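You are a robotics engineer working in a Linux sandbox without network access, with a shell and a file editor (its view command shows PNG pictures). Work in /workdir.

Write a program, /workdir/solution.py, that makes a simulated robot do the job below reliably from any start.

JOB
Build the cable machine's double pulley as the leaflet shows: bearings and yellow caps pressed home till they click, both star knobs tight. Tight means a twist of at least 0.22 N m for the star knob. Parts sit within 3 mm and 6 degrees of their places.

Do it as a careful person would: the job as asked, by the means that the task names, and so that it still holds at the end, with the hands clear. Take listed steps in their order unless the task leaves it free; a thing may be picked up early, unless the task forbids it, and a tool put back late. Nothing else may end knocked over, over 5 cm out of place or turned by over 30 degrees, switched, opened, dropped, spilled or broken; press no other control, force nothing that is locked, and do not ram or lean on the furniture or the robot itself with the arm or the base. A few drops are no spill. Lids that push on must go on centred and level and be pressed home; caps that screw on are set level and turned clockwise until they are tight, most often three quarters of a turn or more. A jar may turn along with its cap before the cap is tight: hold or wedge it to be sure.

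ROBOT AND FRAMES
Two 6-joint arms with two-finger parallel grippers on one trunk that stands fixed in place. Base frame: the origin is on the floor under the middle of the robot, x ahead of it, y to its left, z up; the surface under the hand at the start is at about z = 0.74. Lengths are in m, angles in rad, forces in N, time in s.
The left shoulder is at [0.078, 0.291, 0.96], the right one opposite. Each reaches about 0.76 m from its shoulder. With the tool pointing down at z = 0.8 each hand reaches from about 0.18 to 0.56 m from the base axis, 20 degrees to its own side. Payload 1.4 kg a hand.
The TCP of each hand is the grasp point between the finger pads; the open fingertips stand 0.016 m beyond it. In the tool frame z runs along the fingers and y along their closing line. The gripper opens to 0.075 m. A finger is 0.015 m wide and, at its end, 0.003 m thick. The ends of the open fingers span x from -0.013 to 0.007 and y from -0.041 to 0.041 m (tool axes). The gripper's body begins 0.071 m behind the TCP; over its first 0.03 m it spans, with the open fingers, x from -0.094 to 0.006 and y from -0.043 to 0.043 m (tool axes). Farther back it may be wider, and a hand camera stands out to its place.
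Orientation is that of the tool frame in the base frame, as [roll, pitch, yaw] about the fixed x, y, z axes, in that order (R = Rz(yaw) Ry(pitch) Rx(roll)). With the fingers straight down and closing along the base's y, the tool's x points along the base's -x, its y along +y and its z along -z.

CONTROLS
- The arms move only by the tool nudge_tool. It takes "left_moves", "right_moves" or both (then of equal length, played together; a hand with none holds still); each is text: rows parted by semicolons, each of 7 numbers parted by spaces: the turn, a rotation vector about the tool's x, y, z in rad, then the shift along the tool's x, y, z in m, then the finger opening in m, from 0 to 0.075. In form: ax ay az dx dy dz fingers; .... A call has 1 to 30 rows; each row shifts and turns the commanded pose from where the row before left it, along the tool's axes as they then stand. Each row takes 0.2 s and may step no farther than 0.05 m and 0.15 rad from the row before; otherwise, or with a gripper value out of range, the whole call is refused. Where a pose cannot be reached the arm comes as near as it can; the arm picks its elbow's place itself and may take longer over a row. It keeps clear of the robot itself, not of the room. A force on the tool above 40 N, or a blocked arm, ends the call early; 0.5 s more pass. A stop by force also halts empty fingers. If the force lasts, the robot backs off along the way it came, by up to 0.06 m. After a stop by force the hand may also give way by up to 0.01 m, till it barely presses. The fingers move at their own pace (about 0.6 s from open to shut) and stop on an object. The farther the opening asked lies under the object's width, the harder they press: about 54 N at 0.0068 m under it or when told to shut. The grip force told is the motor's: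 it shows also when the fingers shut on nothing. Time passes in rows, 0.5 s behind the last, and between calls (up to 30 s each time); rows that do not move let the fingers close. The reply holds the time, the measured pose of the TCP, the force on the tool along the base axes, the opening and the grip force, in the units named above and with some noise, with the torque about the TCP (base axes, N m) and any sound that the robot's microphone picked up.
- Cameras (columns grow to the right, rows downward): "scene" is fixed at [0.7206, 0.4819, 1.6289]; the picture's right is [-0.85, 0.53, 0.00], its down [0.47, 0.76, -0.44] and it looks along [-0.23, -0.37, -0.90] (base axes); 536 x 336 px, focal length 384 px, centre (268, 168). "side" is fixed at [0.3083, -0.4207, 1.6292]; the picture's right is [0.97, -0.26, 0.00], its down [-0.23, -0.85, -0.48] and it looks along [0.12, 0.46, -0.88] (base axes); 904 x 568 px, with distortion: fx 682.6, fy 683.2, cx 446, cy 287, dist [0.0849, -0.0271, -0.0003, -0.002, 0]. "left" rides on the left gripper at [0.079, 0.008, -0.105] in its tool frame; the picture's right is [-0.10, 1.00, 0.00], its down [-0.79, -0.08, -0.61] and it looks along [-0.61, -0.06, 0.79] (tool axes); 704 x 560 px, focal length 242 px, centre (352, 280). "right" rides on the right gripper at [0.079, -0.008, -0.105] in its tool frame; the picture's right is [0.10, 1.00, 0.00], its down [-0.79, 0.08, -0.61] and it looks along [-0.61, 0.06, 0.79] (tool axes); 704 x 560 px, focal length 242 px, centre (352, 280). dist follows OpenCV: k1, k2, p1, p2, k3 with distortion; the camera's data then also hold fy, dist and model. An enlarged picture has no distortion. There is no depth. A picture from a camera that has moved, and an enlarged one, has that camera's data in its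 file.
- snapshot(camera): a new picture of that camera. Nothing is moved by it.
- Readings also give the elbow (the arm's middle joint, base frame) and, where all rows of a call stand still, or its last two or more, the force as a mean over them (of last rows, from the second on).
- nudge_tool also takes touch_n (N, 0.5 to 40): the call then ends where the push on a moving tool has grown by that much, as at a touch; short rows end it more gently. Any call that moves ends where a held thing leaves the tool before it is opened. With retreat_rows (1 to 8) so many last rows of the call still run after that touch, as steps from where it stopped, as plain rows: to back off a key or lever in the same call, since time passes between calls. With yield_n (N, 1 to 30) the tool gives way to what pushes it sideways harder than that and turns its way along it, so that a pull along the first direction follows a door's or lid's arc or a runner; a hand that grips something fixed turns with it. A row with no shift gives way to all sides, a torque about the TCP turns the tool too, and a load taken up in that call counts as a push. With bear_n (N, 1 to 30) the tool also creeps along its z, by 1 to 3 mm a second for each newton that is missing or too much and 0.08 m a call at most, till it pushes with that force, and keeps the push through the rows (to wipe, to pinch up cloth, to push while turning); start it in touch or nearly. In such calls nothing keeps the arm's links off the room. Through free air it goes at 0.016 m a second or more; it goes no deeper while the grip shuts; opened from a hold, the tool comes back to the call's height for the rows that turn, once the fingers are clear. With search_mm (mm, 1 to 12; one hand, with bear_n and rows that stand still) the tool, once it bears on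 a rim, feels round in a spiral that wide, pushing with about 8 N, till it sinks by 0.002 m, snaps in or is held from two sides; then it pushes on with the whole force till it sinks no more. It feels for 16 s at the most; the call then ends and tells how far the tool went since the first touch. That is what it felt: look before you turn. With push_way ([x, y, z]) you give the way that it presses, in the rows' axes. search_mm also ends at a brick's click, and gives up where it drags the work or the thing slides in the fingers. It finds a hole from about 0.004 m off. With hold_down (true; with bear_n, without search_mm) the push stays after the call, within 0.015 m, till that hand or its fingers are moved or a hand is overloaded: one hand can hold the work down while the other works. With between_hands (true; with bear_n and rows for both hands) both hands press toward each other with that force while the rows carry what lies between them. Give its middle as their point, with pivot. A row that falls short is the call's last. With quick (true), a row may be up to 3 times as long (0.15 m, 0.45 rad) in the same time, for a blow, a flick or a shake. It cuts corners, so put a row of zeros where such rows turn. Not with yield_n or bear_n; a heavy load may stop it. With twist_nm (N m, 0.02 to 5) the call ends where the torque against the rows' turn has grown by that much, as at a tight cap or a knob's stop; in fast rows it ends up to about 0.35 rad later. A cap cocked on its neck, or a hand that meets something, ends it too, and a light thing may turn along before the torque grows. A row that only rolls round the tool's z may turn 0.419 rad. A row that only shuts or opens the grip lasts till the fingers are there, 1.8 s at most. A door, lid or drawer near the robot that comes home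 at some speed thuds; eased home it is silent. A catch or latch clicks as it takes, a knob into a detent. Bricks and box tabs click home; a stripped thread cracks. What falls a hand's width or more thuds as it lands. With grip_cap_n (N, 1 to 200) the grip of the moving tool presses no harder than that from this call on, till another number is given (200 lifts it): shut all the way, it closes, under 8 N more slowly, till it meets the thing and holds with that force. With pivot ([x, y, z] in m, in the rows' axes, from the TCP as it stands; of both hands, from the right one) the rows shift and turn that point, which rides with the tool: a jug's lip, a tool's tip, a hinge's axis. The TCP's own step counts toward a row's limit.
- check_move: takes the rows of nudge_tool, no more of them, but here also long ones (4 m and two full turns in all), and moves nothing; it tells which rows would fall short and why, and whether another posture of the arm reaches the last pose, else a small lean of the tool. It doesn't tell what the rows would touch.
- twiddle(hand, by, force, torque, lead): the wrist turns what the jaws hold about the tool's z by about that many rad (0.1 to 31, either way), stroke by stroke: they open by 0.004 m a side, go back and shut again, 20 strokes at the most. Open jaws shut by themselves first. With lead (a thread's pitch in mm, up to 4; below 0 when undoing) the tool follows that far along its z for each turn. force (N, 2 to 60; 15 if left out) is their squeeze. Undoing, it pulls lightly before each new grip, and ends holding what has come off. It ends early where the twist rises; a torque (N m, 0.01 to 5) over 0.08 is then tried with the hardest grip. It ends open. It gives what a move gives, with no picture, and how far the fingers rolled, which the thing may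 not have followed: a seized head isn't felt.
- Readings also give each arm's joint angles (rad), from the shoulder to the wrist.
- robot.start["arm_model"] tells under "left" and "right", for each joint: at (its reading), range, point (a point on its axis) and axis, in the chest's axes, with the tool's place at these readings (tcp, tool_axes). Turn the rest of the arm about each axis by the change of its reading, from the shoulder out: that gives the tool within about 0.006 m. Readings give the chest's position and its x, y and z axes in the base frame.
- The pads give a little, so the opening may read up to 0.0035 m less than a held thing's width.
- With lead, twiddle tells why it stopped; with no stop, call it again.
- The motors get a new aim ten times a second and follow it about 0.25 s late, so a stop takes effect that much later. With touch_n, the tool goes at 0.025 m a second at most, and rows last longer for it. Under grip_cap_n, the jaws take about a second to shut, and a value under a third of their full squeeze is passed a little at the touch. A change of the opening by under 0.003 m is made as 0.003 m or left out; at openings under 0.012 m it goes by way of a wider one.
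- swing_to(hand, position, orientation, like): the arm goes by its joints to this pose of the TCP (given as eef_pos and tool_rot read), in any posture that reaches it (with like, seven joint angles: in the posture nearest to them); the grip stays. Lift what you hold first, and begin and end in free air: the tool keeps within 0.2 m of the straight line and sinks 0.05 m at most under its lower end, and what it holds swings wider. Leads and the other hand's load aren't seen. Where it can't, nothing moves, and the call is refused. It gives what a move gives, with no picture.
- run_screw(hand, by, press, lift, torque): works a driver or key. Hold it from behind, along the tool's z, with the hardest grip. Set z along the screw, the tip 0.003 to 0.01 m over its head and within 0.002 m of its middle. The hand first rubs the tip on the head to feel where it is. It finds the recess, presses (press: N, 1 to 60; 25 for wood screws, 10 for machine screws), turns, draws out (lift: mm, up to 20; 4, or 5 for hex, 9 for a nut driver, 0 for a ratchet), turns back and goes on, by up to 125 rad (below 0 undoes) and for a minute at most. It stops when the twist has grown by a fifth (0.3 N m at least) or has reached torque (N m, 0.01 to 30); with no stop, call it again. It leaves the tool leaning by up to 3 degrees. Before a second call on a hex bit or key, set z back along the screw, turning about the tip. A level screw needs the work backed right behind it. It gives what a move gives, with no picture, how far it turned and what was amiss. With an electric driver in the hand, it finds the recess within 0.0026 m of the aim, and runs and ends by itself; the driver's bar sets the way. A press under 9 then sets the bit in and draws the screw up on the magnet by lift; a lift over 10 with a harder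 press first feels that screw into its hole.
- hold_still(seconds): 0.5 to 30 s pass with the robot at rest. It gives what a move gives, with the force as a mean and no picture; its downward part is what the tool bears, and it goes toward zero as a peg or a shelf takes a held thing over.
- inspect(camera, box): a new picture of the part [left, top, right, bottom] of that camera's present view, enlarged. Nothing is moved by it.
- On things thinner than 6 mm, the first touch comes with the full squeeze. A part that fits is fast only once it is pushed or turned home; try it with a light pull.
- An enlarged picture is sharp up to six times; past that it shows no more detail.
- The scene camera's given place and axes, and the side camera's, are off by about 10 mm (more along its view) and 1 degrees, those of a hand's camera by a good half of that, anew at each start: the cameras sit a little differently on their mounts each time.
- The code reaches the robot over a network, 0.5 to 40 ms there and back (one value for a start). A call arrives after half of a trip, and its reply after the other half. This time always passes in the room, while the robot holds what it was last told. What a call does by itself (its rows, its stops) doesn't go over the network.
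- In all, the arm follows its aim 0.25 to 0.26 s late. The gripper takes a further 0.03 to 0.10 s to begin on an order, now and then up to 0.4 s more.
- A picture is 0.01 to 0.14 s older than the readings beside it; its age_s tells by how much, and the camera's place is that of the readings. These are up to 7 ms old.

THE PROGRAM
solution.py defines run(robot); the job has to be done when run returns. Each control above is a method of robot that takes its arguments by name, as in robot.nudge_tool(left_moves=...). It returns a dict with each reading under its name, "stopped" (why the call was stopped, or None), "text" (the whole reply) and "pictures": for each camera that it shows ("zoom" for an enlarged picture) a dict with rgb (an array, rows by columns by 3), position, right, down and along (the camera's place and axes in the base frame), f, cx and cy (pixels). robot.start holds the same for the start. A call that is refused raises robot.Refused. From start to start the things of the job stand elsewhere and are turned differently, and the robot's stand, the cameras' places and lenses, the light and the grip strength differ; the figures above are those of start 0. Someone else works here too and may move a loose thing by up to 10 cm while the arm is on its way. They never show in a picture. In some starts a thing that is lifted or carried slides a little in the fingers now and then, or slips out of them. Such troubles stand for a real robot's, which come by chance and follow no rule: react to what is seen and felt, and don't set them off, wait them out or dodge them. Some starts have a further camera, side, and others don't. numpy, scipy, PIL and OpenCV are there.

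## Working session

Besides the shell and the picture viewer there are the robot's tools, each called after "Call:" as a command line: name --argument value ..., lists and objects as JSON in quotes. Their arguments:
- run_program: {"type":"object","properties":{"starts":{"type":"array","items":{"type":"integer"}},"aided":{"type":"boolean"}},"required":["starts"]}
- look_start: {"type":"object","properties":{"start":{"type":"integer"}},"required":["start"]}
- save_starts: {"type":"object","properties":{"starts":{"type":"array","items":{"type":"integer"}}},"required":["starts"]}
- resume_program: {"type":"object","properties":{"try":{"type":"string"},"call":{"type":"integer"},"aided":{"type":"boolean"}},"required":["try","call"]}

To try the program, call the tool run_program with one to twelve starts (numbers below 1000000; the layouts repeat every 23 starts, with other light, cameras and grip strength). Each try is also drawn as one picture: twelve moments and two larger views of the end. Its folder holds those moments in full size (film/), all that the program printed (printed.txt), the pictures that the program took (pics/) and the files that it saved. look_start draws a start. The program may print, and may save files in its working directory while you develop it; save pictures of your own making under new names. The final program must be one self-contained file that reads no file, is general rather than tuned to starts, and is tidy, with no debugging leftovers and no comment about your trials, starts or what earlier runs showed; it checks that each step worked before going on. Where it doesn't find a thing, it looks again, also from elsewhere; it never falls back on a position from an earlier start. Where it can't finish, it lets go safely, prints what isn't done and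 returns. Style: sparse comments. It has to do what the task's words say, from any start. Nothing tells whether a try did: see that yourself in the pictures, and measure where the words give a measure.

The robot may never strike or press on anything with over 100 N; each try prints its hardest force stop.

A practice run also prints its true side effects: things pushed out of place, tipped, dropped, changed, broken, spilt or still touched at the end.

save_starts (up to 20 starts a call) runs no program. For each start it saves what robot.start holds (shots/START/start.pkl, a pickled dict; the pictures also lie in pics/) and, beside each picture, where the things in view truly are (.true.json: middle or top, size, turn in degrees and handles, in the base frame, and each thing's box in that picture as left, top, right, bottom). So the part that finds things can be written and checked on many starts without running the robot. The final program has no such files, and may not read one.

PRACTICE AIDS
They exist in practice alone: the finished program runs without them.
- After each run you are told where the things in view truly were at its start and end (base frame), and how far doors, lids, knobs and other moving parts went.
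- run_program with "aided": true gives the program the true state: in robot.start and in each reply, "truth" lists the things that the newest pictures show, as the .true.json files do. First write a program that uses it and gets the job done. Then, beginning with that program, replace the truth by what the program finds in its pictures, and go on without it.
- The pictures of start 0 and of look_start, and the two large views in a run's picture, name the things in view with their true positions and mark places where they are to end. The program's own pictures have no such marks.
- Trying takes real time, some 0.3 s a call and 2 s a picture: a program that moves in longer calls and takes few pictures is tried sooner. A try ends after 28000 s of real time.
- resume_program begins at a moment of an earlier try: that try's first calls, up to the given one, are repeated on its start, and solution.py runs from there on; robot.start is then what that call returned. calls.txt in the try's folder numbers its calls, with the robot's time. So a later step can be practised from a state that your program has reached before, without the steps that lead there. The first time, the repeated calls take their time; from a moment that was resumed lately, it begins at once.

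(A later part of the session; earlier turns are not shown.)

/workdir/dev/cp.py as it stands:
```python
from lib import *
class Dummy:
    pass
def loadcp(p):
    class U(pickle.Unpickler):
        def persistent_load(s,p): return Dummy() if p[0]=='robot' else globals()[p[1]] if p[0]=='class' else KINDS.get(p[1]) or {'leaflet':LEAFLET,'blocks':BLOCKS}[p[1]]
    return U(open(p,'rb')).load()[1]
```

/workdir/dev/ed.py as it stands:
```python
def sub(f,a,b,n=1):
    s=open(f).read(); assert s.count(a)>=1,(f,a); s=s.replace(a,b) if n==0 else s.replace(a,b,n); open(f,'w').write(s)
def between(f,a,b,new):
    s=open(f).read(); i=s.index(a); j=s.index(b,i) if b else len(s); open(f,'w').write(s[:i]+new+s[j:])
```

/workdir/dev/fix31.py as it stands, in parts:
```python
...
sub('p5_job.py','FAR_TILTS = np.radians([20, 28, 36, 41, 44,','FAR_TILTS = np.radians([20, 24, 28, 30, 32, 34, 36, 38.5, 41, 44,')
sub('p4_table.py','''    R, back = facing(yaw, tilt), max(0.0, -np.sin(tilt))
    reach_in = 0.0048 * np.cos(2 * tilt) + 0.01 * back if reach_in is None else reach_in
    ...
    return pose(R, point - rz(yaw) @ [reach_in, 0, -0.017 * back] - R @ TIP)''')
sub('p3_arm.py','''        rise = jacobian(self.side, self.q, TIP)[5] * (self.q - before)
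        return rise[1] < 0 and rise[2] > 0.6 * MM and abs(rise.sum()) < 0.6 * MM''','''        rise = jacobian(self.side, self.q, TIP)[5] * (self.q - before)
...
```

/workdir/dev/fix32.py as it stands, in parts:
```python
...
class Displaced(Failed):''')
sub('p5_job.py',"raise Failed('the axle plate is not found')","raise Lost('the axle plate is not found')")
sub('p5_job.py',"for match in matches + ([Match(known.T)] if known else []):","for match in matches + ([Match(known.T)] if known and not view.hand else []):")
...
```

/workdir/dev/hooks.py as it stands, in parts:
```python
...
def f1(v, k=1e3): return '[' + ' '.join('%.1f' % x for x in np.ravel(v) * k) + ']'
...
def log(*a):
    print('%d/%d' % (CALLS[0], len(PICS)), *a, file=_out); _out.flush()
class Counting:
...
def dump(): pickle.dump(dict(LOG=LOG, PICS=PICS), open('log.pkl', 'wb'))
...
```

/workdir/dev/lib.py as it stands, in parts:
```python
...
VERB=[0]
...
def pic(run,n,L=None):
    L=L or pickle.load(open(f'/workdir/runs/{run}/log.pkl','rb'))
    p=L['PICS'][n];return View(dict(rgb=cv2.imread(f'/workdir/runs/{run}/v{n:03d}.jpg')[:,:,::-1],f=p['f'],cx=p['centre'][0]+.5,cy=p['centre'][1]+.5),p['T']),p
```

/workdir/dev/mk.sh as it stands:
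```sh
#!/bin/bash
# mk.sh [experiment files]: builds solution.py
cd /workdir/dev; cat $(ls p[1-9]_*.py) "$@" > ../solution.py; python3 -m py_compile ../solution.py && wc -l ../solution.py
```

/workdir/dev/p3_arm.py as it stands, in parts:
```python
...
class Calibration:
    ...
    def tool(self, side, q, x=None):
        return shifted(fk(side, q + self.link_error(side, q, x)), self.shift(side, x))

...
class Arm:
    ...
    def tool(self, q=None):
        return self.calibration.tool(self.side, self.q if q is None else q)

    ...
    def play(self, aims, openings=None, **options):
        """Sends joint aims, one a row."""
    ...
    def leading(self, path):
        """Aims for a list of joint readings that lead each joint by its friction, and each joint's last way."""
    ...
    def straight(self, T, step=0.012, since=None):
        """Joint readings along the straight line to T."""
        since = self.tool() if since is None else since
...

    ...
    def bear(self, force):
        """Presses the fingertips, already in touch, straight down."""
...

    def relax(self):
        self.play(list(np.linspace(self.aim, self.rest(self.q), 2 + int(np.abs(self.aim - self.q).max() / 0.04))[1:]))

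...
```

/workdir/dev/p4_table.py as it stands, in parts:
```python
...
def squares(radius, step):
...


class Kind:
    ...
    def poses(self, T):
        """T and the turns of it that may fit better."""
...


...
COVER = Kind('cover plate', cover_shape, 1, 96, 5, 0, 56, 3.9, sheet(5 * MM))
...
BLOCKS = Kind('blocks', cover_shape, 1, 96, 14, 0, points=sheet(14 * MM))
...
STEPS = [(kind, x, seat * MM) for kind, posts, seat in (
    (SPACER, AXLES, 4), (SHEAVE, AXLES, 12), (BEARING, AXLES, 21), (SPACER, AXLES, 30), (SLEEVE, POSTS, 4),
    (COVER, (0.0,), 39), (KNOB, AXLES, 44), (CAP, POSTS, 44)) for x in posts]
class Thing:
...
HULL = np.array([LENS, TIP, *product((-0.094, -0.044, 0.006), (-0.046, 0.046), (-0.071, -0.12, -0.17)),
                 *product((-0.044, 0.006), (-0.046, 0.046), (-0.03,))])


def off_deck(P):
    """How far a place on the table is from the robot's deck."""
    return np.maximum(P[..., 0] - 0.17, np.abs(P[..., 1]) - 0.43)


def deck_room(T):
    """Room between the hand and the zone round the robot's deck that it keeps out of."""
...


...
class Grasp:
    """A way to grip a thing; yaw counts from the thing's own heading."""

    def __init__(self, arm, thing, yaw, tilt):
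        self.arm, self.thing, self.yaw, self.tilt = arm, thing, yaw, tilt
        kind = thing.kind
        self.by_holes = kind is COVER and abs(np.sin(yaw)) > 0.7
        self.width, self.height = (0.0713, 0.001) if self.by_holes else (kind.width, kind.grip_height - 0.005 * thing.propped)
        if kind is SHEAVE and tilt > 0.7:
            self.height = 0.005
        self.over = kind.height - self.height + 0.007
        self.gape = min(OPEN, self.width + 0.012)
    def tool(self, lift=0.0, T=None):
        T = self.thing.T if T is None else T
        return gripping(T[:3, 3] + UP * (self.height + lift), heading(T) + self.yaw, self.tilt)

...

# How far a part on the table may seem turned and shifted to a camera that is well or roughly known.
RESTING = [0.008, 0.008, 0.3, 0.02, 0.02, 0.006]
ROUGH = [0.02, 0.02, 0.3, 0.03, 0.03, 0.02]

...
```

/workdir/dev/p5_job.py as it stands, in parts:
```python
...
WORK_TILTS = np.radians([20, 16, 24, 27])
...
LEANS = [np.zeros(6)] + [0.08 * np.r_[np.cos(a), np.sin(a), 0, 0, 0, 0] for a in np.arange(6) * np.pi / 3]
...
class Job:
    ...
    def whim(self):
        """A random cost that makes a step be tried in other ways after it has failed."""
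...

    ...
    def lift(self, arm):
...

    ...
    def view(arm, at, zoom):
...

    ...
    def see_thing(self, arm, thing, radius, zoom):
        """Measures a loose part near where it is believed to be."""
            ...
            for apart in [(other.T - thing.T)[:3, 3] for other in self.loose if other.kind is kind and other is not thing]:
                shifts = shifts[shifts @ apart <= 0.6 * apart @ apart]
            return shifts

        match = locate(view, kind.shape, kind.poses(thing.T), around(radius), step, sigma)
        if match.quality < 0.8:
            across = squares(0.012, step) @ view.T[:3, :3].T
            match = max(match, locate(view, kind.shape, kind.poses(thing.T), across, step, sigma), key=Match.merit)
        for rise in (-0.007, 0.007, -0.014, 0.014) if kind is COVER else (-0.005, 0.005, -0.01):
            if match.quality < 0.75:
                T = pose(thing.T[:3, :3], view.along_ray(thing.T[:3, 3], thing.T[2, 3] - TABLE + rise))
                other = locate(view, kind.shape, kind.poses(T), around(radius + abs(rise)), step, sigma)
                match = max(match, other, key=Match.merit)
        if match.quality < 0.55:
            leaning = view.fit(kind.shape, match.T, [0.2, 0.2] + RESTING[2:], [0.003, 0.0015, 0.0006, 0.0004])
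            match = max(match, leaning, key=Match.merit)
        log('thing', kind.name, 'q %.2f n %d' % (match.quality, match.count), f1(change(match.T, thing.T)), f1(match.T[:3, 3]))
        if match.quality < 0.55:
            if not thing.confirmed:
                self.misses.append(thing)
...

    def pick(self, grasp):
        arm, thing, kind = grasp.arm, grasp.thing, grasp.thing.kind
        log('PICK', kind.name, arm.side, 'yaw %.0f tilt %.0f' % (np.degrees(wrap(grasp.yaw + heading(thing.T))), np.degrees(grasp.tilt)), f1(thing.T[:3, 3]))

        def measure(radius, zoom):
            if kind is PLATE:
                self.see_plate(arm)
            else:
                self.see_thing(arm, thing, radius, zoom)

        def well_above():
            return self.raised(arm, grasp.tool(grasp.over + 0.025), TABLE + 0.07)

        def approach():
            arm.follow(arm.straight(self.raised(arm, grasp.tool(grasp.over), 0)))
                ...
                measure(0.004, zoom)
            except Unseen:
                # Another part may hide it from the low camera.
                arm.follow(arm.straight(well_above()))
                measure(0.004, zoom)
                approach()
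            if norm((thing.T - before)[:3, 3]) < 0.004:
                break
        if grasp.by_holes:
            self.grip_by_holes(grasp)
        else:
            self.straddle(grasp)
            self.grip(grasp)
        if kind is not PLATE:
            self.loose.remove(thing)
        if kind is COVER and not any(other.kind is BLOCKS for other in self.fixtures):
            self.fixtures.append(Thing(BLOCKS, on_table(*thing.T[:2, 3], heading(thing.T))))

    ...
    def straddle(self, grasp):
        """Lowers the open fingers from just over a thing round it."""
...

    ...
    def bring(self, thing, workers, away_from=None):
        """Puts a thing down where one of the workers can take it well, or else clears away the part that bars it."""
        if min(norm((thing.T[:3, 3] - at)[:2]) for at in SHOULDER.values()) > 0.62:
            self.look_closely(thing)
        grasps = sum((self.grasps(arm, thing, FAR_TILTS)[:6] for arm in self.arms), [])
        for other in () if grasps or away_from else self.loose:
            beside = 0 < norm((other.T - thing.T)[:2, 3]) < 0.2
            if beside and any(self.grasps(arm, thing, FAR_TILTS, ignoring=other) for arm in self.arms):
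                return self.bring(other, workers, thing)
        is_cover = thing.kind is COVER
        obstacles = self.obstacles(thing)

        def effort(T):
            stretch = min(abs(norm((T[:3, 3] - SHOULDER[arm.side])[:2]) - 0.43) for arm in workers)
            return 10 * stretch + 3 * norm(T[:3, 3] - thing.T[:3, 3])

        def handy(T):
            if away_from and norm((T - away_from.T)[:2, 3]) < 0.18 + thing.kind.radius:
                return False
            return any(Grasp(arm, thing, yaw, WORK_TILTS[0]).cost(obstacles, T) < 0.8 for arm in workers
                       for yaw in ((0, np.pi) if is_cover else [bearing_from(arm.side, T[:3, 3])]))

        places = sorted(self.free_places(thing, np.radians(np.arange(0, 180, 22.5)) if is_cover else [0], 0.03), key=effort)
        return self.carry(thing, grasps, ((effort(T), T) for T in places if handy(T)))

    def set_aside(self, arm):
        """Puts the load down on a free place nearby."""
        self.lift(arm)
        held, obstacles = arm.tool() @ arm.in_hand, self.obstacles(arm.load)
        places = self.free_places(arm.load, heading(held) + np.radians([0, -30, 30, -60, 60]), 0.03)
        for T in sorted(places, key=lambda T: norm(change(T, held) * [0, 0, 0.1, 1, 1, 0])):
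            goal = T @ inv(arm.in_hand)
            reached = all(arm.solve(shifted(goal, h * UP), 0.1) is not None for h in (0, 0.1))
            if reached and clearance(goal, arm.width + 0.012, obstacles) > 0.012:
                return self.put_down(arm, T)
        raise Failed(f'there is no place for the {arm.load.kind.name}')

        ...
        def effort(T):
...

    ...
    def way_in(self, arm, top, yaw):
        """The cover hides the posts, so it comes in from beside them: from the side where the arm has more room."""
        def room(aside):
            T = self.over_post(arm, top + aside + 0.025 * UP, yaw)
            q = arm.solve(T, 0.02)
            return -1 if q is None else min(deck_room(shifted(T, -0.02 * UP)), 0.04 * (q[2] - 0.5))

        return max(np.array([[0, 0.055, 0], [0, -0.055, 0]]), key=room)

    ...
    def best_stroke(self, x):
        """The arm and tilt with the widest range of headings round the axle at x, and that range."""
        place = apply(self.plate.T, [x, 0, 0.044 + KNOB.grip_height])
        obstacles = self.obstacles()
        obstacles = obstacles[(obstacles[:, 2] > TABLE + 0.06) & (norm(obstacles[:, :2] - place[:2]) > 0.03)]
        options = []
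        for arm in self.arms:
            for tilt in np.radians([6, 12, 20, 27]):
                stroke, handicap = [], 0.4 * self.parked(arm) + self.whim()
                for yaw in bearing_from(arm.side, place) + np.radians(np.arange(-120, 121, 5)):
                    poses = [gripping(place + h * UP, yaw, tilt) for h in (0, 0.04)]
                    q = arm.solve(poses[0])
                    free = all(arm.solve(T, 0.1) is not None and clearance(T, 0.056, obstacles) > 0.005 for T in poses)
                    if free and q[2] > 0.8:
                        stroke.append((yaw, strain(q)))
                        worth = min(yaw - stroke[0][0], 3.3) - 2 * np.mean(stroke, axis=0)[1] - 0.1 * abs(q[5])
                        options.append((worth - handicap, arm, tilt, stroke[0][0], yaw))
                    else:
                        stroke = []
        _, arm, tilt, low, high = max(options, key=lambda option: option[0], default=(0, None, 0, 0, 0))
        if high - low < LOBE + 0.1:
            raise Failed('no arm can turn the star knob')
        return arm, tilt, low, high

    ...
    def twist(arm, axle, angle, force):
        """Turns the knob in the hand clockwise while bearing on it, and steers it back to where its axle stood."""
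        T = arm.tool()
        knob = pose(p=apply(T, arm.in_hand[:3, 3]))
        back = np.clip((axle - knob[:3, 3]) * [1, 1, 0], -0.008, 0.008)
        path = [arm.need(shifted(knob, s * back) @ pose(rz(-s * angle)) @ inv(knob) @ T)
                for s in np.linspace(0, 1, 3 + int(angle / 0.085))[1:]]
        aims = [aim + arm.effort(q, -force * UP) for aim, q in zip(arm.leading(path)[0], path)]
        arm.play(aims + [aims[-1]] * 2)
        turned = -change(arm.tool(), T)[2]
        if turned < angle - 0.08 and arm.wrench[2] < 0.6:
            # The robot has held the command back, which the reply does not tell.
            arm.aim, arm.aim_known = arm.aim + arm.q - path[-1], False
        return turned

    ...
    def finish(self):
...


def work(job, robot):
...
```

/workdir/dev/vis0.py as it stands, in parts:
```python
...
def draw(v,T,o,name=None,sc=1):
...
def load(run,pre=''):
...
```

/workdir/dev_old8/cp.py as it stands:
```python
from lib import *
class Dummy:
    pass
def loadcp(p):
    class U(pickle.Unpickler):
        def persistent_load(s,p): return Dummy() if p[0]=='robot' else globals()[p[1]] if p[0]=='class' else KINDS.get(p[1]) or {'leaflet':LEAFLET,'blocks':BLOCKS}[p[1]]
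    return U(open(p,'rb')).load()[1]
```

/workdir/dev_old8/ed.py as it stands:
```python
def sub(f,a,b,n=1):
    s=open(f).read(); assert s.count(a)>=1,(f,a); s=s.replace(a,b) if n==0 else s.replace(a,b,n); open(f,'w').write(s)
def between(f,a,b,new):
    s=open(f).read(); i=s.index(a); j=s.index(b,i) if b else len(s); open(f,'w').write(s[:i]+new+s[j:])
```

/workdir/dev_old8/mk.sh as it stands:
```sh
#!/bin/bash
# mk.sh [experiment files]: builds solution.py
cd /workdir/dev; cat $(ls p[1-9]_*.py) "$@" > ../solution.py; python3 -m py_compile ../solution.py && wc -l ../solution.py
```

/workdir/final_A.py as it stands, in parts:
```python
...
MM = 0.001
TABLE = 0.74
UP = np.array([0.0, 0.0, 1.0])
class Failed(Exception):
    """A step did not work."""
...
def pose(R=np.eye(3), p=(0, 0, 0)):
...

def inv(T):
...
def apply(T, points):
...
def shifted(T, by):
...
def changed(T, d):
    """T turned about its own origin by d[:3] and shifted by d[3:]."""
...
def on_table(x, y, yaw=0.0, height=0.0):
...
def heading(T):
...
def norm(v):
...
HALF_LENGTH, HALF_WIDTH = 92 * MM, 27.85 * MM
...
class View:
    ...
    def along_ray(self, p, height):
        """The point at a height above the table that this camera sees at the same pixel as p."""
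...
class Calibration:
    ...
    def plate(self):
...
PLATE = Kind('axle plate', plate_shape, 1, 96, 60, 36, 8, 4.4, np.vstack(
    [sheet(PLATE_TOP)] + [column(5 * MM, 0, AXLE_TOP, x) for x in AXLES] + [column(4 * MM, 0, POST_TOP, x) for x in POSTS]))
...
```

```bash
cd /workdir/dev; cat > fix33.py <<'E'
from ed import *
# near-deck strokes
sub('p4_table.py','''def off_deck(P):''','''HEEL = np.array([[-0.094, y, -0.071] for y in (-0.046, 0.046)])


def off_deck(P):''')
sub('p4_table.py','''(-0.03,))])


HEEL''','''(-0.03,))])
HEEL''')
sub('p5_job.py','if free and q[2] > 0.8:','if free and q[2] > 0.8 and off_deck(apply(poses[0], HEEL)).min() > 0.04:')
# way in
sub('p5_job.py','''from the side where the arm has more room."""''','''from the open table if the arm has room there."""''')
sub('p5_job.py','''            return -1 if q is None else min(deck_room(shifted(T, -0.02 * UP)), 0.04 * (q[2] - 0.5))
''','''            spare = -1 if q is None else min(deck_room(shifted(T, -0.02 * UP)), 0.04 * (q[2] - 0.5), 0.026)
            return spare, off_deck(T[:3, 3])
''')
# hook
sub('p4_table.py','''    """A way to grip a thing; yaw counts from the thing's own heading."""
''','''    """A way to grip a thing; yaw counts from the thing's own heading."""
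    reach_in = None
''')
sub('p4_table.py','heading(T) + self.yaw, self.tilt)','heading(T) + self.yaw, self.tilt, self.reach_in)')
sub('p4_table.py','''

# How far a part on the table may seem''','''

class Hook(Grasp):
    """The corner of the shut fingertips, set into the cover's middle hole."""
    reach_in = 0.001

    def __init__(self, arm, thing, yaw, tilt):
        super().__init__(arm, thing, yaw, tilt)
        self.width, self.gape, self.height = 0.0, 0.0, COVER.height - MM


# How far a part on the table may seem''')
sub('p3_arm.py','''    def relax(self):''','''    def push_along(self, path, force):
        """Runs along a list of joint readings while the fingertips exert a force."""
        aims = [aim + self.effort(q, force) for aim, q in zip(self.leading(path)[0], path)]
        self.play(aims + [aims[-1]] * 2)

    def relax(self):''')
sub('p5_job.py','''        aims = [aim + arm.effort(q, -force * UP) for aim, q in zip(arm.leading(path)[0], path)]
        arm.play(aims + [aims[-1]] * 2)
''','''        arm.push_along(path, -force * UP)
''')
sub('p5_job.py','''    def pick(self, grasp):
''','''    def reach_for(self, grasp):
        """Brings the fingers just over a thing and measures it on the way."""
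''')
sub('p5_job.py','''                break
        if grasp.by_holes:
''','''                break

    def pick(self, grasp):
        thing, kind = grasp.thing, grasp.thing.kind
        self.reach_for(grasp)
        if grasp.by_holes:
''')
sub('p5_job.py','''        is_cover = thing.kind is COVER
        obstacles = self.obstacles(thing)
''','''        is_cover = thing.kind is COVER
        if is_cover and not (grasps or thing.propped):
            return self.draw_out(thing)
        obstacles = self.obstacles(thing)
''')
sub('p5_job.py','''    def set_aside(self, arm):''','''    def way_out(self, cover):
        """The shortest free slide of the cover to where it can be gripped, and a hook for it."""
        obstacles = self.obstacles(cover)
        hooks = [Hook(arm, cover, yaw, tilt) for arm in self.arms
                 for yaw in np.radians(np.arange(0, 360, 15)) for tilt in np.radians([20, 30, 40])]
        hooks = [(hook.cost(obstacles) + self.whim(), hook) for hook in hooks]

        def gaps(shift):
            local = apply(inv(shifted(cover.T, shift)), obstacles)
            return (np.abs(local[:, :2]) - [HALF_LENGTH, HALF_WIDTH]).max(1)

        least = np.minimum(gaps(np.zeros(3)), 0.01) - 0.002
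        for shift in sorted(squares(0.12, 0.015), key=norm):
            T = shifted(cover.T, shift)
            if (norm(shift) > 0.02 and gaps(shift).min() > 0.025 and off_deck(apply(T, COVER.points)).min() > 0.02
                    and all((gaps(s * shift) > least).all() for s in (0.25, 0.5, 0.75))
                    and any(Grasp(arm, cover, yaw, WORK_TILTS[0]).cost(obstacles, T) < 1 for arm in self.arms for yaw in (0, np.pi))):
                options = [(cost + hook.cost(obstacles, T), hook) for cost, hook in hooks if cost < np.inf]
                cost, hook = min(options, key=lambda option: option[0], default=(np.inf, None))
                if cost < np.inf:
                    return shift, hook
        raise Failed('there is no way to move the cover plate')

    def draw_out(self, cover):
        """Slides the cover away from things that leave the fingers no room round it; gives the arm."""
        shift, hook = self.way_out(cover)
        log('DRAW', f1(shift))
        arm = hook.arm
        self.reach_for(hook)
        self.straddle(hook)
        arm.bear(6)
        start, way = arm.tool(), shift / norm(shift)
        for pull in (2, 4, 6, 8):
            if (arm.tool() - start)[:3, 3] @ way < norm(shift) - 0.005:
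                arm.push_along(arm.straight(shifted(start, shift), 0.004), pull * way - 6 * UP)
                log('drawn', f1((arm.tool() - start)[:3, 3]), arm.wrench[3:])
        arm.relax()
        cover.T = on_table(*(arm.tool() - start + cover.T)[:2, 3], heading(cover.T))
        self.lift(arm)
        return arm

    def set_aside(self, arm):''')
E
python3 fix33.py; cat > e8.py <<'E'
DONE,UNTIL=11,12
def run(robot):
  pictures={c:robot.snapshot(camera=c)['pictures'][c] for c in ('scene','left','right')}
  start=dict(robot.hold_still(seconds=.5),pictures=pictures)
  robot=Counting(robot);robot.start=start
  try:
    job=Job(robot)
    job.mounted=[Thing(k,pose(p=(x,0,s))) for k,x,s in STEPS[:DONE]]
    if DONE: job.fixtures=[Thing(BLOCKS,on_table(.605,.099,1.6))]
    _m=Job.mount
    def m(s,*a):
        if len(s.mounted)>=UNTIL or sum(s.setbacks.values())>2: s.finish();raise KeyError('enough')
        _m(s,*a)
    Job.mount=m
    work(job,robot)
  except Exception:
    log('CRASH',traceback.format_exc()[-1200:]);print('CRASH')
  finally: dump()
E
./mk.sh hooks.py e8.py; sed -n 615,660p ../runs/032_start525/calls.txt | tr '\n' ';'
```

```text
2242 ../solution.py
615 969.5 s nudge_tool;616 971.4 s nudge_tool;617 973.1 s nudge_tool;618 973.9 s nudge_tool;619 975.4 s nudge_tool;620 978.3 s nudge_tool;621 979.1 s swing_to;622 984.6 s nudge_tool;623 984.7 s inspect;624 987.3 s nudge_tool;625 987.3 s inspect;626 988.6 s nudge_tool;627 990.1 s nudge_tool;628 991.2 s nudge_tool;629 992.4 s nudge_tool;630 993.5 s nudge_tool;631 995.2 s nudge_tool;632 996.0 s nudge_tool;633 998.1 s nudge_tool;634 1001.5 s nudge_tool;635 1001.5 s inspect;636 1007.2 s nudge_tool;637 1007.9 s swing_to;638 1014.5 s nudge_tool;639 1015.6 s nudge_tool;640 1015.7 s inspect;641 1015.7 s inspect;642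 1015.7 s inspect;643 1015.7 s inspect;644 1015.8 s inspect;645 1015.8 s inspect;646 1015.8 s inspect;647 1015.9 s inspect;648 1015.9 s inspect;649 1018.9 s swing_to;650 1024.0 s nudge_tool;651 1024.0 s inspect;652 1049.9 s swing_to;653 1052.6 s nudge_tool;654 1052.7 s inspect;655 1054.9 s swing_to;656 1061.3 s nudge_tool;657 1061.3 s inspect;658 1061.3 s inspect;659 1061.3 s inspect;660 1061.4 s inspect;
```

Call:
resume_program --try "032_start525" --call 639

```text
start 525: the program ran to its end; ended at 1193 s after 145 calls; force stops 0; side effects: none; picture: runs/033_start525/film.png
truly, at the start (base frame, m): axle plate middle [0.5, 0.085, 0.77], turned -88.0 degrees; axle spacer middle [0.483, 0.223, 0.744], turned -102.0 degrees; axle spacer middle [0.421, -0.043, 0.744], turned 73.0 degrees; cable sheave middle [0.388, 0.155, 0.749], turned -160.0 degrees; axle spacer middle [0.298, 0.203, 0.744], turned -91.0 degrees; axle spacer middle [0.615, 0.256, 0.744], turned -89.0 degrees; cable sheave middle [0.444, 0.48, 0.749], turned -160.0 degrees; guard sleeve middle [0.546, -0.278, 0.757], turned -58.0 degrees; guard sleeve middle [0.647, -0.067, 0.757], turned -163.0 degrees; guard sleeve middle [0.464, -0.078, 0.757], turned -52.0 degrees; cover plate middle [0.603, 0.122, 0.756], turned -107.0 degrees; ball bearing middle [0.4, 0.062, 0.744], turned -106.0 degrees; star knob middle [0.585, -0.133, 0.752], turned -88.0 degrees; ball bearing middle [0.323, 0.271, 0.744], turned -171.0 degrees; star knob middle [0.457, -0.249, 0.752], turned 41.0 degrees; post cap middle [0.423, -0.115, 0.747], turned -150.0 degrees
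truly, at the end (base frame, m): axle plate middle [0.316, -0.072, 0.77], turned -106.0 degrees; axle spacer middle [0.305, -0.112, 0.749], turned 167.0 degrees; axle spacer middle [0.327, -0.032, 0.749], turned 103.0 degrees; cable sheave middle [0.328, -0.032, 0.762], turned -145.0 degrees; axle spacer middle [0.328, -0.032, 0.775], turned -75.0 degrees; axle spacer middle [0.305, -0.111, 0.775], turned 166.0 degrees; cable sheave middle [0.305, -0.111, 0.762], turned 67.0 degrees; guard sleeve middle [0.339, 0.007, 0.762], turned 16.0 degrees; guard sleeve middle [0.293, -0.15, 0.762], turned -104.0 degrees; guard sleeve middle [0.316, -0.072, 0.762], turned -7.0 degrees; cover plate middle [0.269, -0.031, 0.75], turned 74.0 degrees; ball bearing middle [0.328, -0.032, 0.766], turned -167.0 degrees; star knob middle [0.585, -0.133, 0.752], turned -88.0 degrees; ball bearing middle [0.305, -0.111, 0.766], turned 116.0 degrees; star knob middle [0.457, -0.249, 0.752], turned 41.0 degrees; post cap middle [0.423, -0.115, 0.747], turned -150.0 degrees
Setback: the axle plate is not found
Setback: the axle plate is not found
Setback: the axle plate is not found
Not mounted: 1 x cover plate, 2 x star knob, 3 x cap
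```

```bash
cd /workdir/dev; head -24 ../runs/033_start525/out.txt | cut -c1-150; python3 -c "
import cv2
im=cv2.imread('../runs/033_start525/v000.jpg');print(im.shape);cv2.imwrite('/tmp/a.png',cv2.resize(im[110:430,660:1100],None,fx=2,fy=2))"
```

```text
9/1    slab [270.6 -20.0] r 0.44 q 0.27 n 101
9/1    slab [742.2 -39.1] r 0.18 q 0.16 n 63
9/1    slab [740.5 82.0] r 0.15 q 0.27 n 108
9/1    slab [743.2 42.3] r 0.14 q 0.21 n 82
15/2    slab [312.3 -42.3] r 0.38 q 0.24 n 88
15/2    slab [361.7 9.5] r 0.17 q 0.23 n 86
15/2    slab [777.2 -41.4] r 0.12 q 0.22 n 47
23/3    slab [266.5 -53.0] r 0.36 q 0.26 n 93
23/3    slab [772.4 42.5] r 0.14 q 0.34 n 86
23/3    slab [763.3 128.2] r 0.14 q 0.29 n 93
31/4    slab [319.5 20.6] r 0.27 q 0.21 n 55
31/4    slab [695.5 743.0] r 0.20 q 0.26 n 83
31/4    slab [759.3 -24.5] r 0.17 q 0.24 n 70
31/4    slab [755.1 -62.8] r 0.13 q 0.12 n 32
39/5    slab [307.3 -80.0] r 0.25 q 0.19 n 60
39/5    slab [751.8 -23.5] r 0.19 q 0.15 n 25
39/5    slab [785.9 -78.7] r 0.13 q 0.00 n 0
39/5    slab [304.5 -111.0] r 0.13 q 0.24 n 79
47/6    slab [603.1 722.7] r 0.10 q 0.21 n 69
47/6 FAILED the axle plate is not found ['survey', 'grounds']
56/7    slab [270.6 -20.1] r 0.44 q 0.27 n 101
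56/7    slab [742.3 -41.6] r 0.18 q 0.17 n 65
56/7    slab [740.5 81.8] r 0.15 q 0.27 n 105
56/7    slab [742.6 44.1] r 0.15 q 0.20 n 79
(1008, 1608, 3)
```

View /tmp/a.png

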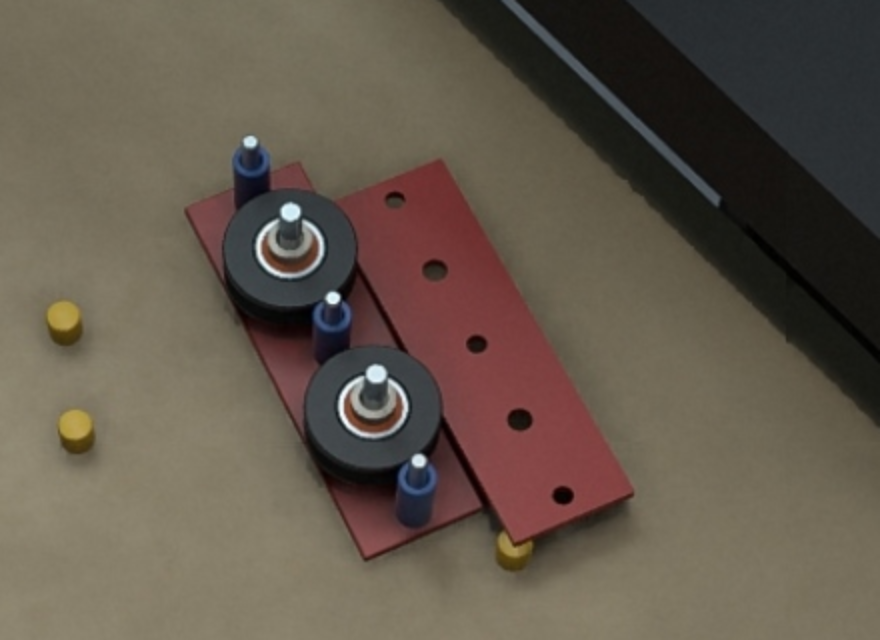

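```bash
cd /workdir/dev; python3 - <<'E'
from ed import *
sub('e8.py',"    _m=Job.mount","    if DONE: job.plate=Thing(PLATE,on_table(.316,-.072,np.radians(-106)))\n    job.setbacks[DONE]=5;job.whim=lambda:0\n    globals()['checkpoint']=lambda job:None\n    _m=Job.mount")
sub('e8.py'," or sum(s.setbacks.values())>2","")
E
./mk.sh hooks.py e8.py; cat > t35.py <<'E'
from cp import *
job=loadcp('/workdir/runs/030_start318/cp0611.pkl') if os.path.exists('/workdir/runs/030_start318/cp0611.pkl') else None
for f in sorted(glob.glob('/workdir/runs/030_start318/cp*.pkl')):
    job=loadcp(f)
    if len(job.mounted)==11: break
job.plate.T=on_table(.316,-.072,np.radians(-106))
th=[t for t in job.loose if t.kind is COVER][0];th.propped=False;th.T=on_table(.269,-.031,np.radians(74))
print([(t.kind.name,t.T[:2,3]) for t in job.loose])
t=time.time();s,h=job.way_out(th);print(s,h.arm.side,np.degrees([h.yaw+heading(th.T),h.tilt]),time.time()-t)
E
python3 t35.py
```

```text
2245 ../solution.py
[('cover plate', array([ 0.269, -0.031])), ('cap', array([ 0.3895, -0.1592])), ('cap', array([0.3154, 0.0487])), ('cap', array([ 0.4186, -0.1152])), ('star knob', array([ 0.5814, -0.1357])), ('star knob', array([ 0.4561, -0.2383]))]
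[-0.015  0.12   0.   ] left [284.  20.] 0.31224560737609863
```

```bash
cd /workdir/dev; python3 - <<'E'
from ed import *
sub('p5_job.py',"squares(0.12, 0.015)","squares(0.15, 0.015)")
sub('p5_job.py',"gaps(shift).min() > 0.025 and off_deck(apply(T, COVER.points)).min() > 0.02","gaps(shift).min() > 0.015 and off_deck(apply(T, COVER.points)).min() > 0.01")
E
./mk.sh hooks.py e8.py; python3 t35.py
```

```text
2245 ../solution.py
[('cover plate', array([ 0.269, -0.031])), ('cap', array([ 0.3895, -0.1592])), ('cap', array([0.3154, 0.0487])), ('cap', array([ 0.4186, -0.1152])), ('star knob', array([ 0.5814, -0.1357])), ('star knob', array([ 0.4561, -0.2383]))]
[-0.015  0.12   0.   ] left [284.  20.] 0.21254301071166992
```

Call:
resume_program --try "032_start525" --call 639

```text
start 525: the program ran to its end; ended at 1396 s after 245 calls; force stops 0; side effects: none; picture: runs/034_start525/film.png
truly, at the start (base frame, m): axle plate middle [0.5, 0.085, 0.77], turned -88.0 degrees; axle spacer middle [0.483, 0.223, 0.744], turned -102.0 degrees; axle spacer middle [0.421, -0.043, 0.744], turned 73.0 degrees; cable sheave middle [0.388, 0.155, 0.749], turned -160.0 degrees; axle spacer middle [0.298, 0.203, 0.744], turned -91.0 degrees; axle spacer middle [0.615, 0.256, 0.744], turned -89.0 degrees; cable sheave middle [0.444, 0.48, 0.749], turned -160.0 degrees; guard sleeve middle [0.546, -0.278, 0.757], turned -58.0 degrees; guard sleeve middle [0.647, -0.067, 0.757], turned -163.0 degrees; guard sleeve middle [0.464, -0.078, 0.757], turned -52.0 degrees; cover plate middle [0.603, 0.122, 0.756], turned -107.0 degrees; ball bearing middle [0.4, 0.062, 0.744], turned -106.0 degrees; star knob middle [0.585, -0.133, 0.752], turned -88.0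 degrees; ball bearing middle [0.323, 0.271, 0.744], turned -171.0 degrees; star knob middle [0.457, -0.249, 0.752], turned 41.0 degrees; post cap middle [0.423, -0.115, 0.747], turned -150.0 degrees
truly, at the end (base frame, m): axle plate middle [0.316, -0.072, 0.77], turned -106.0 degrees; cable sheave middle [0.328, -0.032, 0.762], turned -145.0 degrees; axle spacer middle [0.328, -0.032, 0.775], turned -75.0 degrees; axle spacer middle [0.305, -0.111, 0.775], turned 166.0 degrees; cable sheave middle [0.305, -0.111, 0.762], turned 67.0 degrees; guard sleeve middle [0.338, 0.007, 0.762], turned 16.0 degrees; guard sleeve middle [0.293, -0.15, 0.762], turned -104.0 degrees; guard sleeve middle [0.315, -0.072, 0.762], turned -7.0 degrees; cover plate middle [0.316, -0.073, 0.782], turned 74.0 degrees; ball bearing middle [0.328, -0.032, 0.766], turned -167.0 degrees; star knob middle [0.585, -0.133, 0.752], turned -88.0 degrees; ball bearing middle [0.305, -0.111, 0.766], turned 116.0 degrees; star knob middle [0.457, -0.249, 0.752], turned 41.0 degrees; post cap middle [0.423, -0.115, 0.747], turned -150.0 degrees; post cap middle [0.394, -0.158, 0.747], turned 8.0 degrees; post cap middle [0.293, 0.081, 0.747], turned -20.0 degrees
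Setback: the cover plate is not where it was
Setback: the cover plate is not where it was
CRASH
```

```bash
cd /workdir/dev; grep -v "slab.* q 0.[0-3]\|cand\| plate [lr]\|heard" ../runs/034_start525/out.txt | cut -c1-170 | head -70
```

```text
28/7    slab [269.9 -35.2] r 0.36 q 0.66 n 161
28/7 SURVEY 0 {'cap': 1}
49/13 SURVEY 1 {'cap': 1}
57/14 SURVEY 2 {'cap': 1}
65/15 SURVEY 3 {'cap': 1}
73/16 SURVEY 4 {'cap': 1}
73/16 SURVEY 5 {'cap': 1}
73/16 SURVEY faint {'cap': 1}
73/16 DRAW [-15.0 45.0 0.0]
77/17 thing cover plate q 0.52 n 132 [26.3 -17.6 -14.6 -2.9 -4.2 3.0] [269.1 -32.2 743.0]
77/17 FAILED the cover plate is not where it was ['m', 'mount', 'fetch', 'bring', 'draw_out', 'reach_for', 'measure', 'see_thing']
98/20    slab [270.2 -34.5] r 0.37 q 0.67 n 164
98/20 SURVEY 0 {'cap': 1}
106/21 SURVEY 1 {'cap': 1}
114/22 SURVEY 2 {'cap': 1}
122/23 SURVEY 3 {'cap': 1}
130/24 SURVEY 4 {'cap': 1}
130/24 SURVEY 5 {'cap': 1}
130/24 SURVEY faint {'cap': 1}
130/24 DRAW [-15.0 30.0 0.0]
134/25 thing cover plate q 0.63 n 155 [58.9 -31.0 -4.7 -2.5 -2.8 9.1] [269.5 -30.7 749.1]
136/26 thing cover plate q 0.73 n 166 [14.8 -7.1 2.0 -1.0 -0.5 -0.1] [268.5 -31.2 749.0]
140/26 short [0.4]
142/26 drawn [-15.5 27.7 1.0] [ 2.2 -5.5  4.3]
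147/27 thing cover plate q 0.51 n 81 [29.1 8.1 121.2 6.4 42.8 7.9] [260.2 37.8 747.9]
147/27 FAILED the cover plate is not where it was ['m', 'mount', 'fetch', 'pick', 'reach_for', 'measure', 'see_thing']
169/30    slab [254.2 -7.5] r 0.46 q 0.61 n 148
169/30 SURVEY 0 {'cap': 1}
177/31 SURVEY 1 {'cap': 1}
185/32 SURVEY 2 {'cap': 1}
193/33 SURVEY 3 {'cap': 1}
201/34 SURVEY 4 {'cap': 1}
201/34 SURVEY 5 {'cap': 1}
201/34 SURVEY faint {'cap': 1}
205/35 thing cover plate q 0.66 n 138 [64.9 -4.6 1.2 -0.2 2.9 8.2] [253.5 -2.0 748.2]
207/36 thing cover plate q 0.87 n 189 [16.9 -12.3 -1.2 -0.3 -0.2 0.7] [253.2 -2.2 749.0]
212/36 short [-0.2]
212/36 at [3.8 0.1 -0.6]
214/36 grip w 55.9 f 54
216/37 load cover plate q 0.67 n 139 [12.6 -1.1 10.7 -0.6 -0.0 -0.2] w 55.9
216/37 THREAD cover plate 0.0 cost 0.26 yaw 0 [2.1 -0.0 16.8] [-416.0 10.2 -909.3]
219/39 load cover plate q 0.75 n 157 [-9.9 -0.5 -2.1 -0.7 0.0 0.9] w 55.9
228/40 aligned [0.0 0.0 -0.4] [0.2 -0.3 0.7 3.4] [0.2 0.3 1.4]
229/40 dipped [-0.1 -0.1 0.5]
230/40 felt [-0.8 -0.2 -3.0] [ 0.9 -2.3 -3.2]
231/40 felt [-1.0 -0.4 -7.3] [ 0.4  0.6 -3.8]
232/40 sunk [-0.0 0.7 6.6] [ 1.  -1.7 -2.8]
233/40 sunk [0.6 0.6 1.7] [ 0.7 -0.1 -2.4]
234/40 sunk [-0.2 1.0 1.4] [ 0.5  0.7 -1.1]
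238/41 mounted cover plate q 0.99 n 149 [0.1 0.6 1.1] [-2.9 -8.9 1000.0]
241/41 CRASH Traceback (most recent call last):
  File "solution.py", line 2242, in run
    work(job,robot)
    ~~~~^^^^^^^^^^^
  File "solution.py", line 2136, in work
    job.build()
    ~~~~~~~~~^^
  File "solution.py", line 2125, in build
    self.mount(*step)
    ~~~~~~~~~~^^^^^^^
  File "solution.py", line 2239, in m
    if len(s.mounted)>=UNTIL: s.finish();raise KeyError('enough')
                                         ^^^^^^^^^^^^^^^^^^^^^^^^
KeyError: 'enough'
```

```bash
cd /workdir/dev; python3 - <<'E'
from ed import *
sub('p5_job.py','''        for rise in (-0.007, 0.007, -0.014, 0.014) if kind is COVER else (-0.005, 0.005, -0.01):
            if match.quality < 0.75:
                T = pose(thing.T[:3, :3], view.along_ray(thing.T[:3, 3], thing.T[2, 3] - TABLE + rise))
''','''        # The cover may have come to rest with an end or a side on another part.
        guesses = [(rise, LEANS[0]) for rise in ((-0.007, 0.007, -0.014, 0.014) if kind is COVER else (-0.005, 0.005, -0.01))]
        for rise, lean in guesses + [(0.008, k * lean) for k in (1, 2.5) for lean in LEANS[1:] if kind is COVER]:
            if match.quality < (0.68 if lean.any() else 0.75):
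                T = changed(pose(thing.T[:3, :3], view.along_ray(thing.T[:3, 3], thing.T[2, 3] - TABLE + rise)), lean)
''')
sub('p5_job.py','''        # The cover may have come to rest with an end or a side on another part.
        guesses = [(rise, LEANS[0]) for rise in ((-0.007, 0.007, -0.014, 0.014) if kind is COVER else (-0.005, 0.005, -0.01))]
''','''        guesses = [(rise, LEANS[0]) for rise in ((-0.007, 0.007, -0.014, 0.014) if kind is COVER else (-0.005, 0.005, -0.01))]
        # The cover may have come to rest with an end or a side on another part.
''')
E
cat > t36.py <<'E'
from cp import *
VERB[0]=1
job=loadcp('/workdir/runs/030_start320/cp0625.pkl')
run='034_start525';L=pickle.load(open(f'/workdir/runs/{run}/log.pkl','rb'))
job.plate.T=on_table(.316,-.072,np.radians(-106))
for n in (17,25,27,35):
    v,p=pic(run,n,L);v.hand=p['fits'][0]['hand']
    job.view=lambda *a:v
    th=Thing(COVER,on_table(*((.271,-.030) if n<26 else (.254,-.005)),np.radians(74.5)));job.loose=[th]
    t=time.time()
    try: job.see_thing(None,th,.03,1)
    except Failed as e: print(e)
    print(time.time()-t)
E
python3 t36.py
```

```text
thing cover plate q 0.64 n 170 [58.8 -8.1 8.2 -13.3 -1.1 12.6] [257.7 -31.1 752.6]
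7.399355173110962
thing cover plate q 0.64 n 143 [64.5 -58.6 -20.2 -2.2 -1.4 8.8] [268.8 -31.4 748.8]
8.31382417678833
thing cover plate q 0.69 n 184 [34.1 8.7 136.8 -18.6 -2.1 -0.5] [235.4 -7.1 739.5]
2.8380348682403564
thing cover plate q 0.82 n 179 [81.9 -18.8 104.0 -0.7 2.9 8.9] [253.3 -2.1 748.9]
2.6885080337524414
```

```bash
cd /workdir/dev; cat >> t36.py <<'E'
    ims=globals().get('ims',[])+[draw(v,cover_shape,th.T)]
cv2.imwrite('/tmp/a.png',np.hstack([ims[0],ims[2]]))
E
python3 t36.py >/dev/null
```

```text
(no output)
```

View /tmp/a.png

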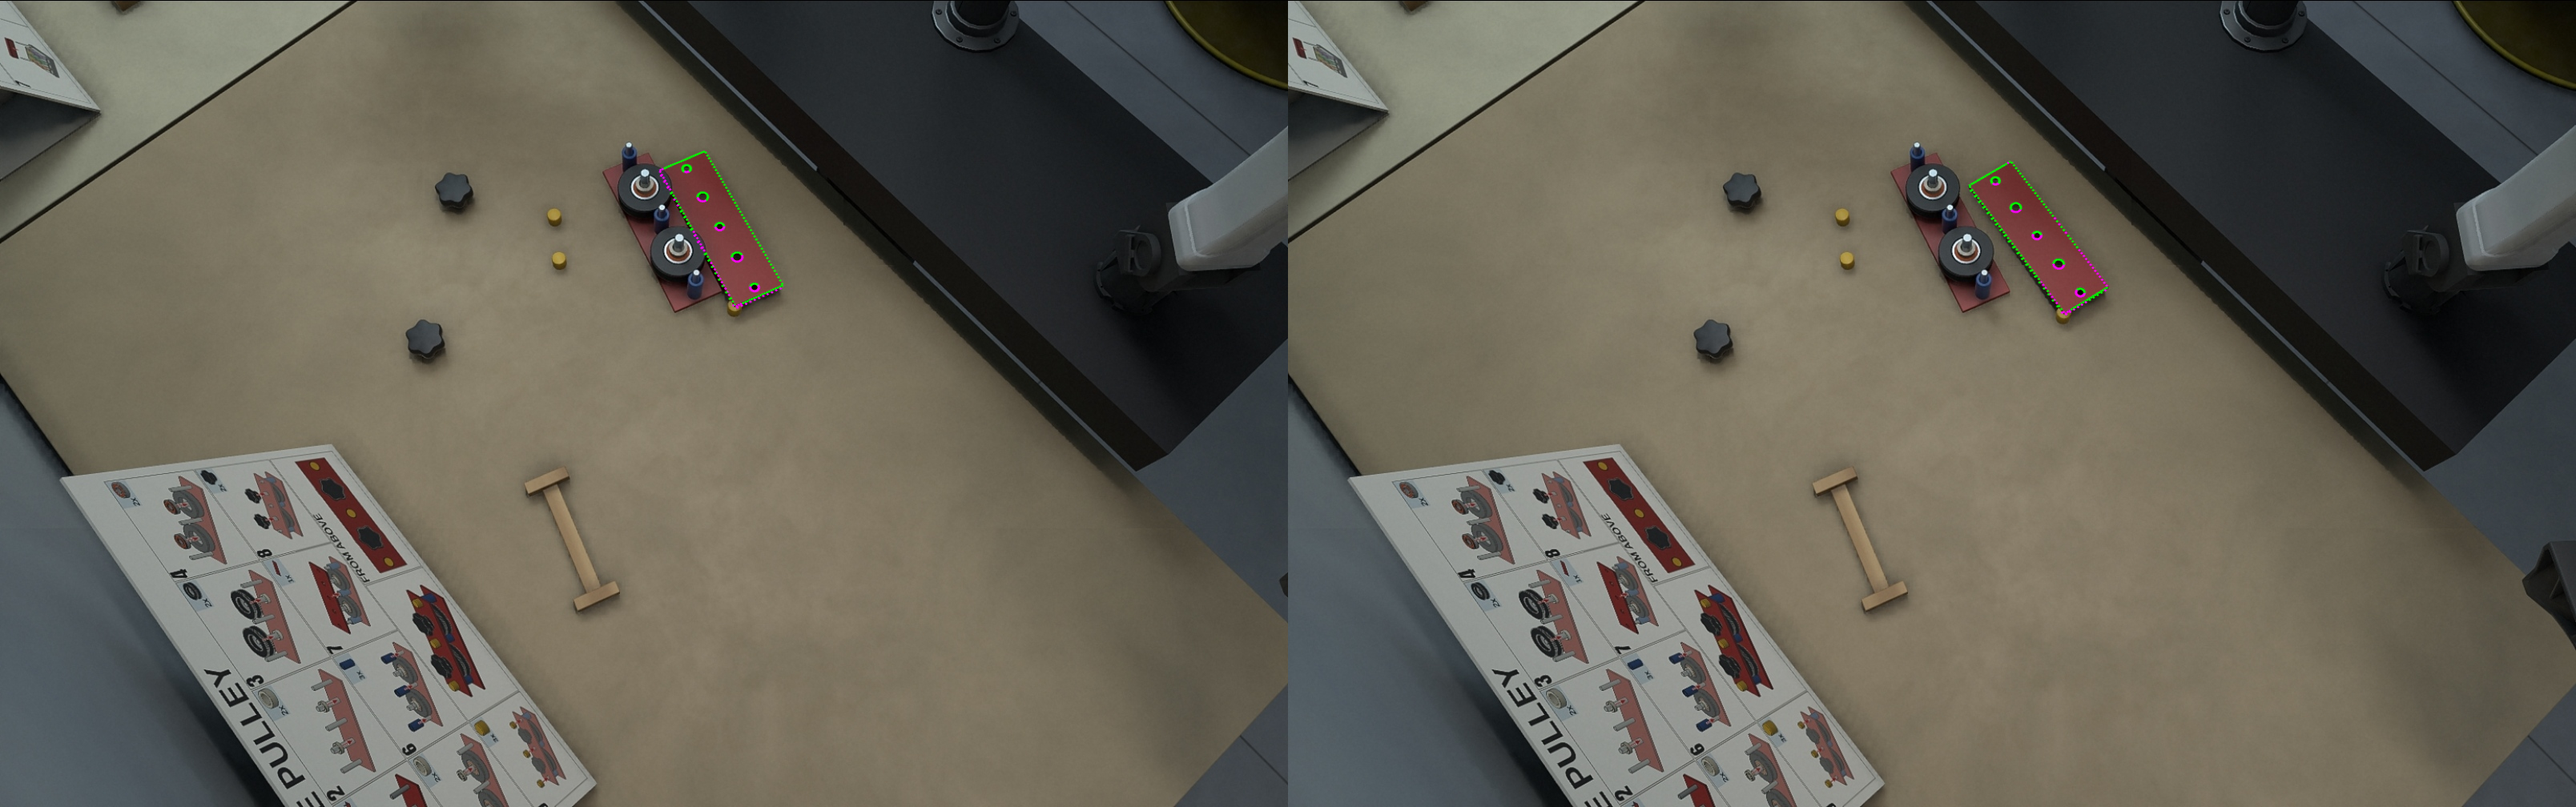

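```bash
cd /workdir/dev; sed -i 's/for n in (17,25,27,35)/for n in (16,24,26,34)/' t36.py; python3 t36.py
```

```text
thing cover plate q 0.71 n 177 [80.3 -31.6 -17.2 -2.1 -0.7 8.9] [268.9 -30.7 748.9]
3.0211331844329834
thing cover plate q 0.69 n 168 [64.5 -73.1 -18.6 -1.3 -0.5 8.5] [269.7 -30.5 748.5]
4.760176658630371
thing cover plate q 0.81 n 169 [89.1 -8.9 103.4 -0.7 3.1 8.4] [253.3 -1.9 748.4]
2.480069637298584
thing cover plate q 0.71 n 146 [70.9 -15.0 104.0 -0.3 3.3 9.3] [253.7 -1.7 749.3]
2.058736562728882
```

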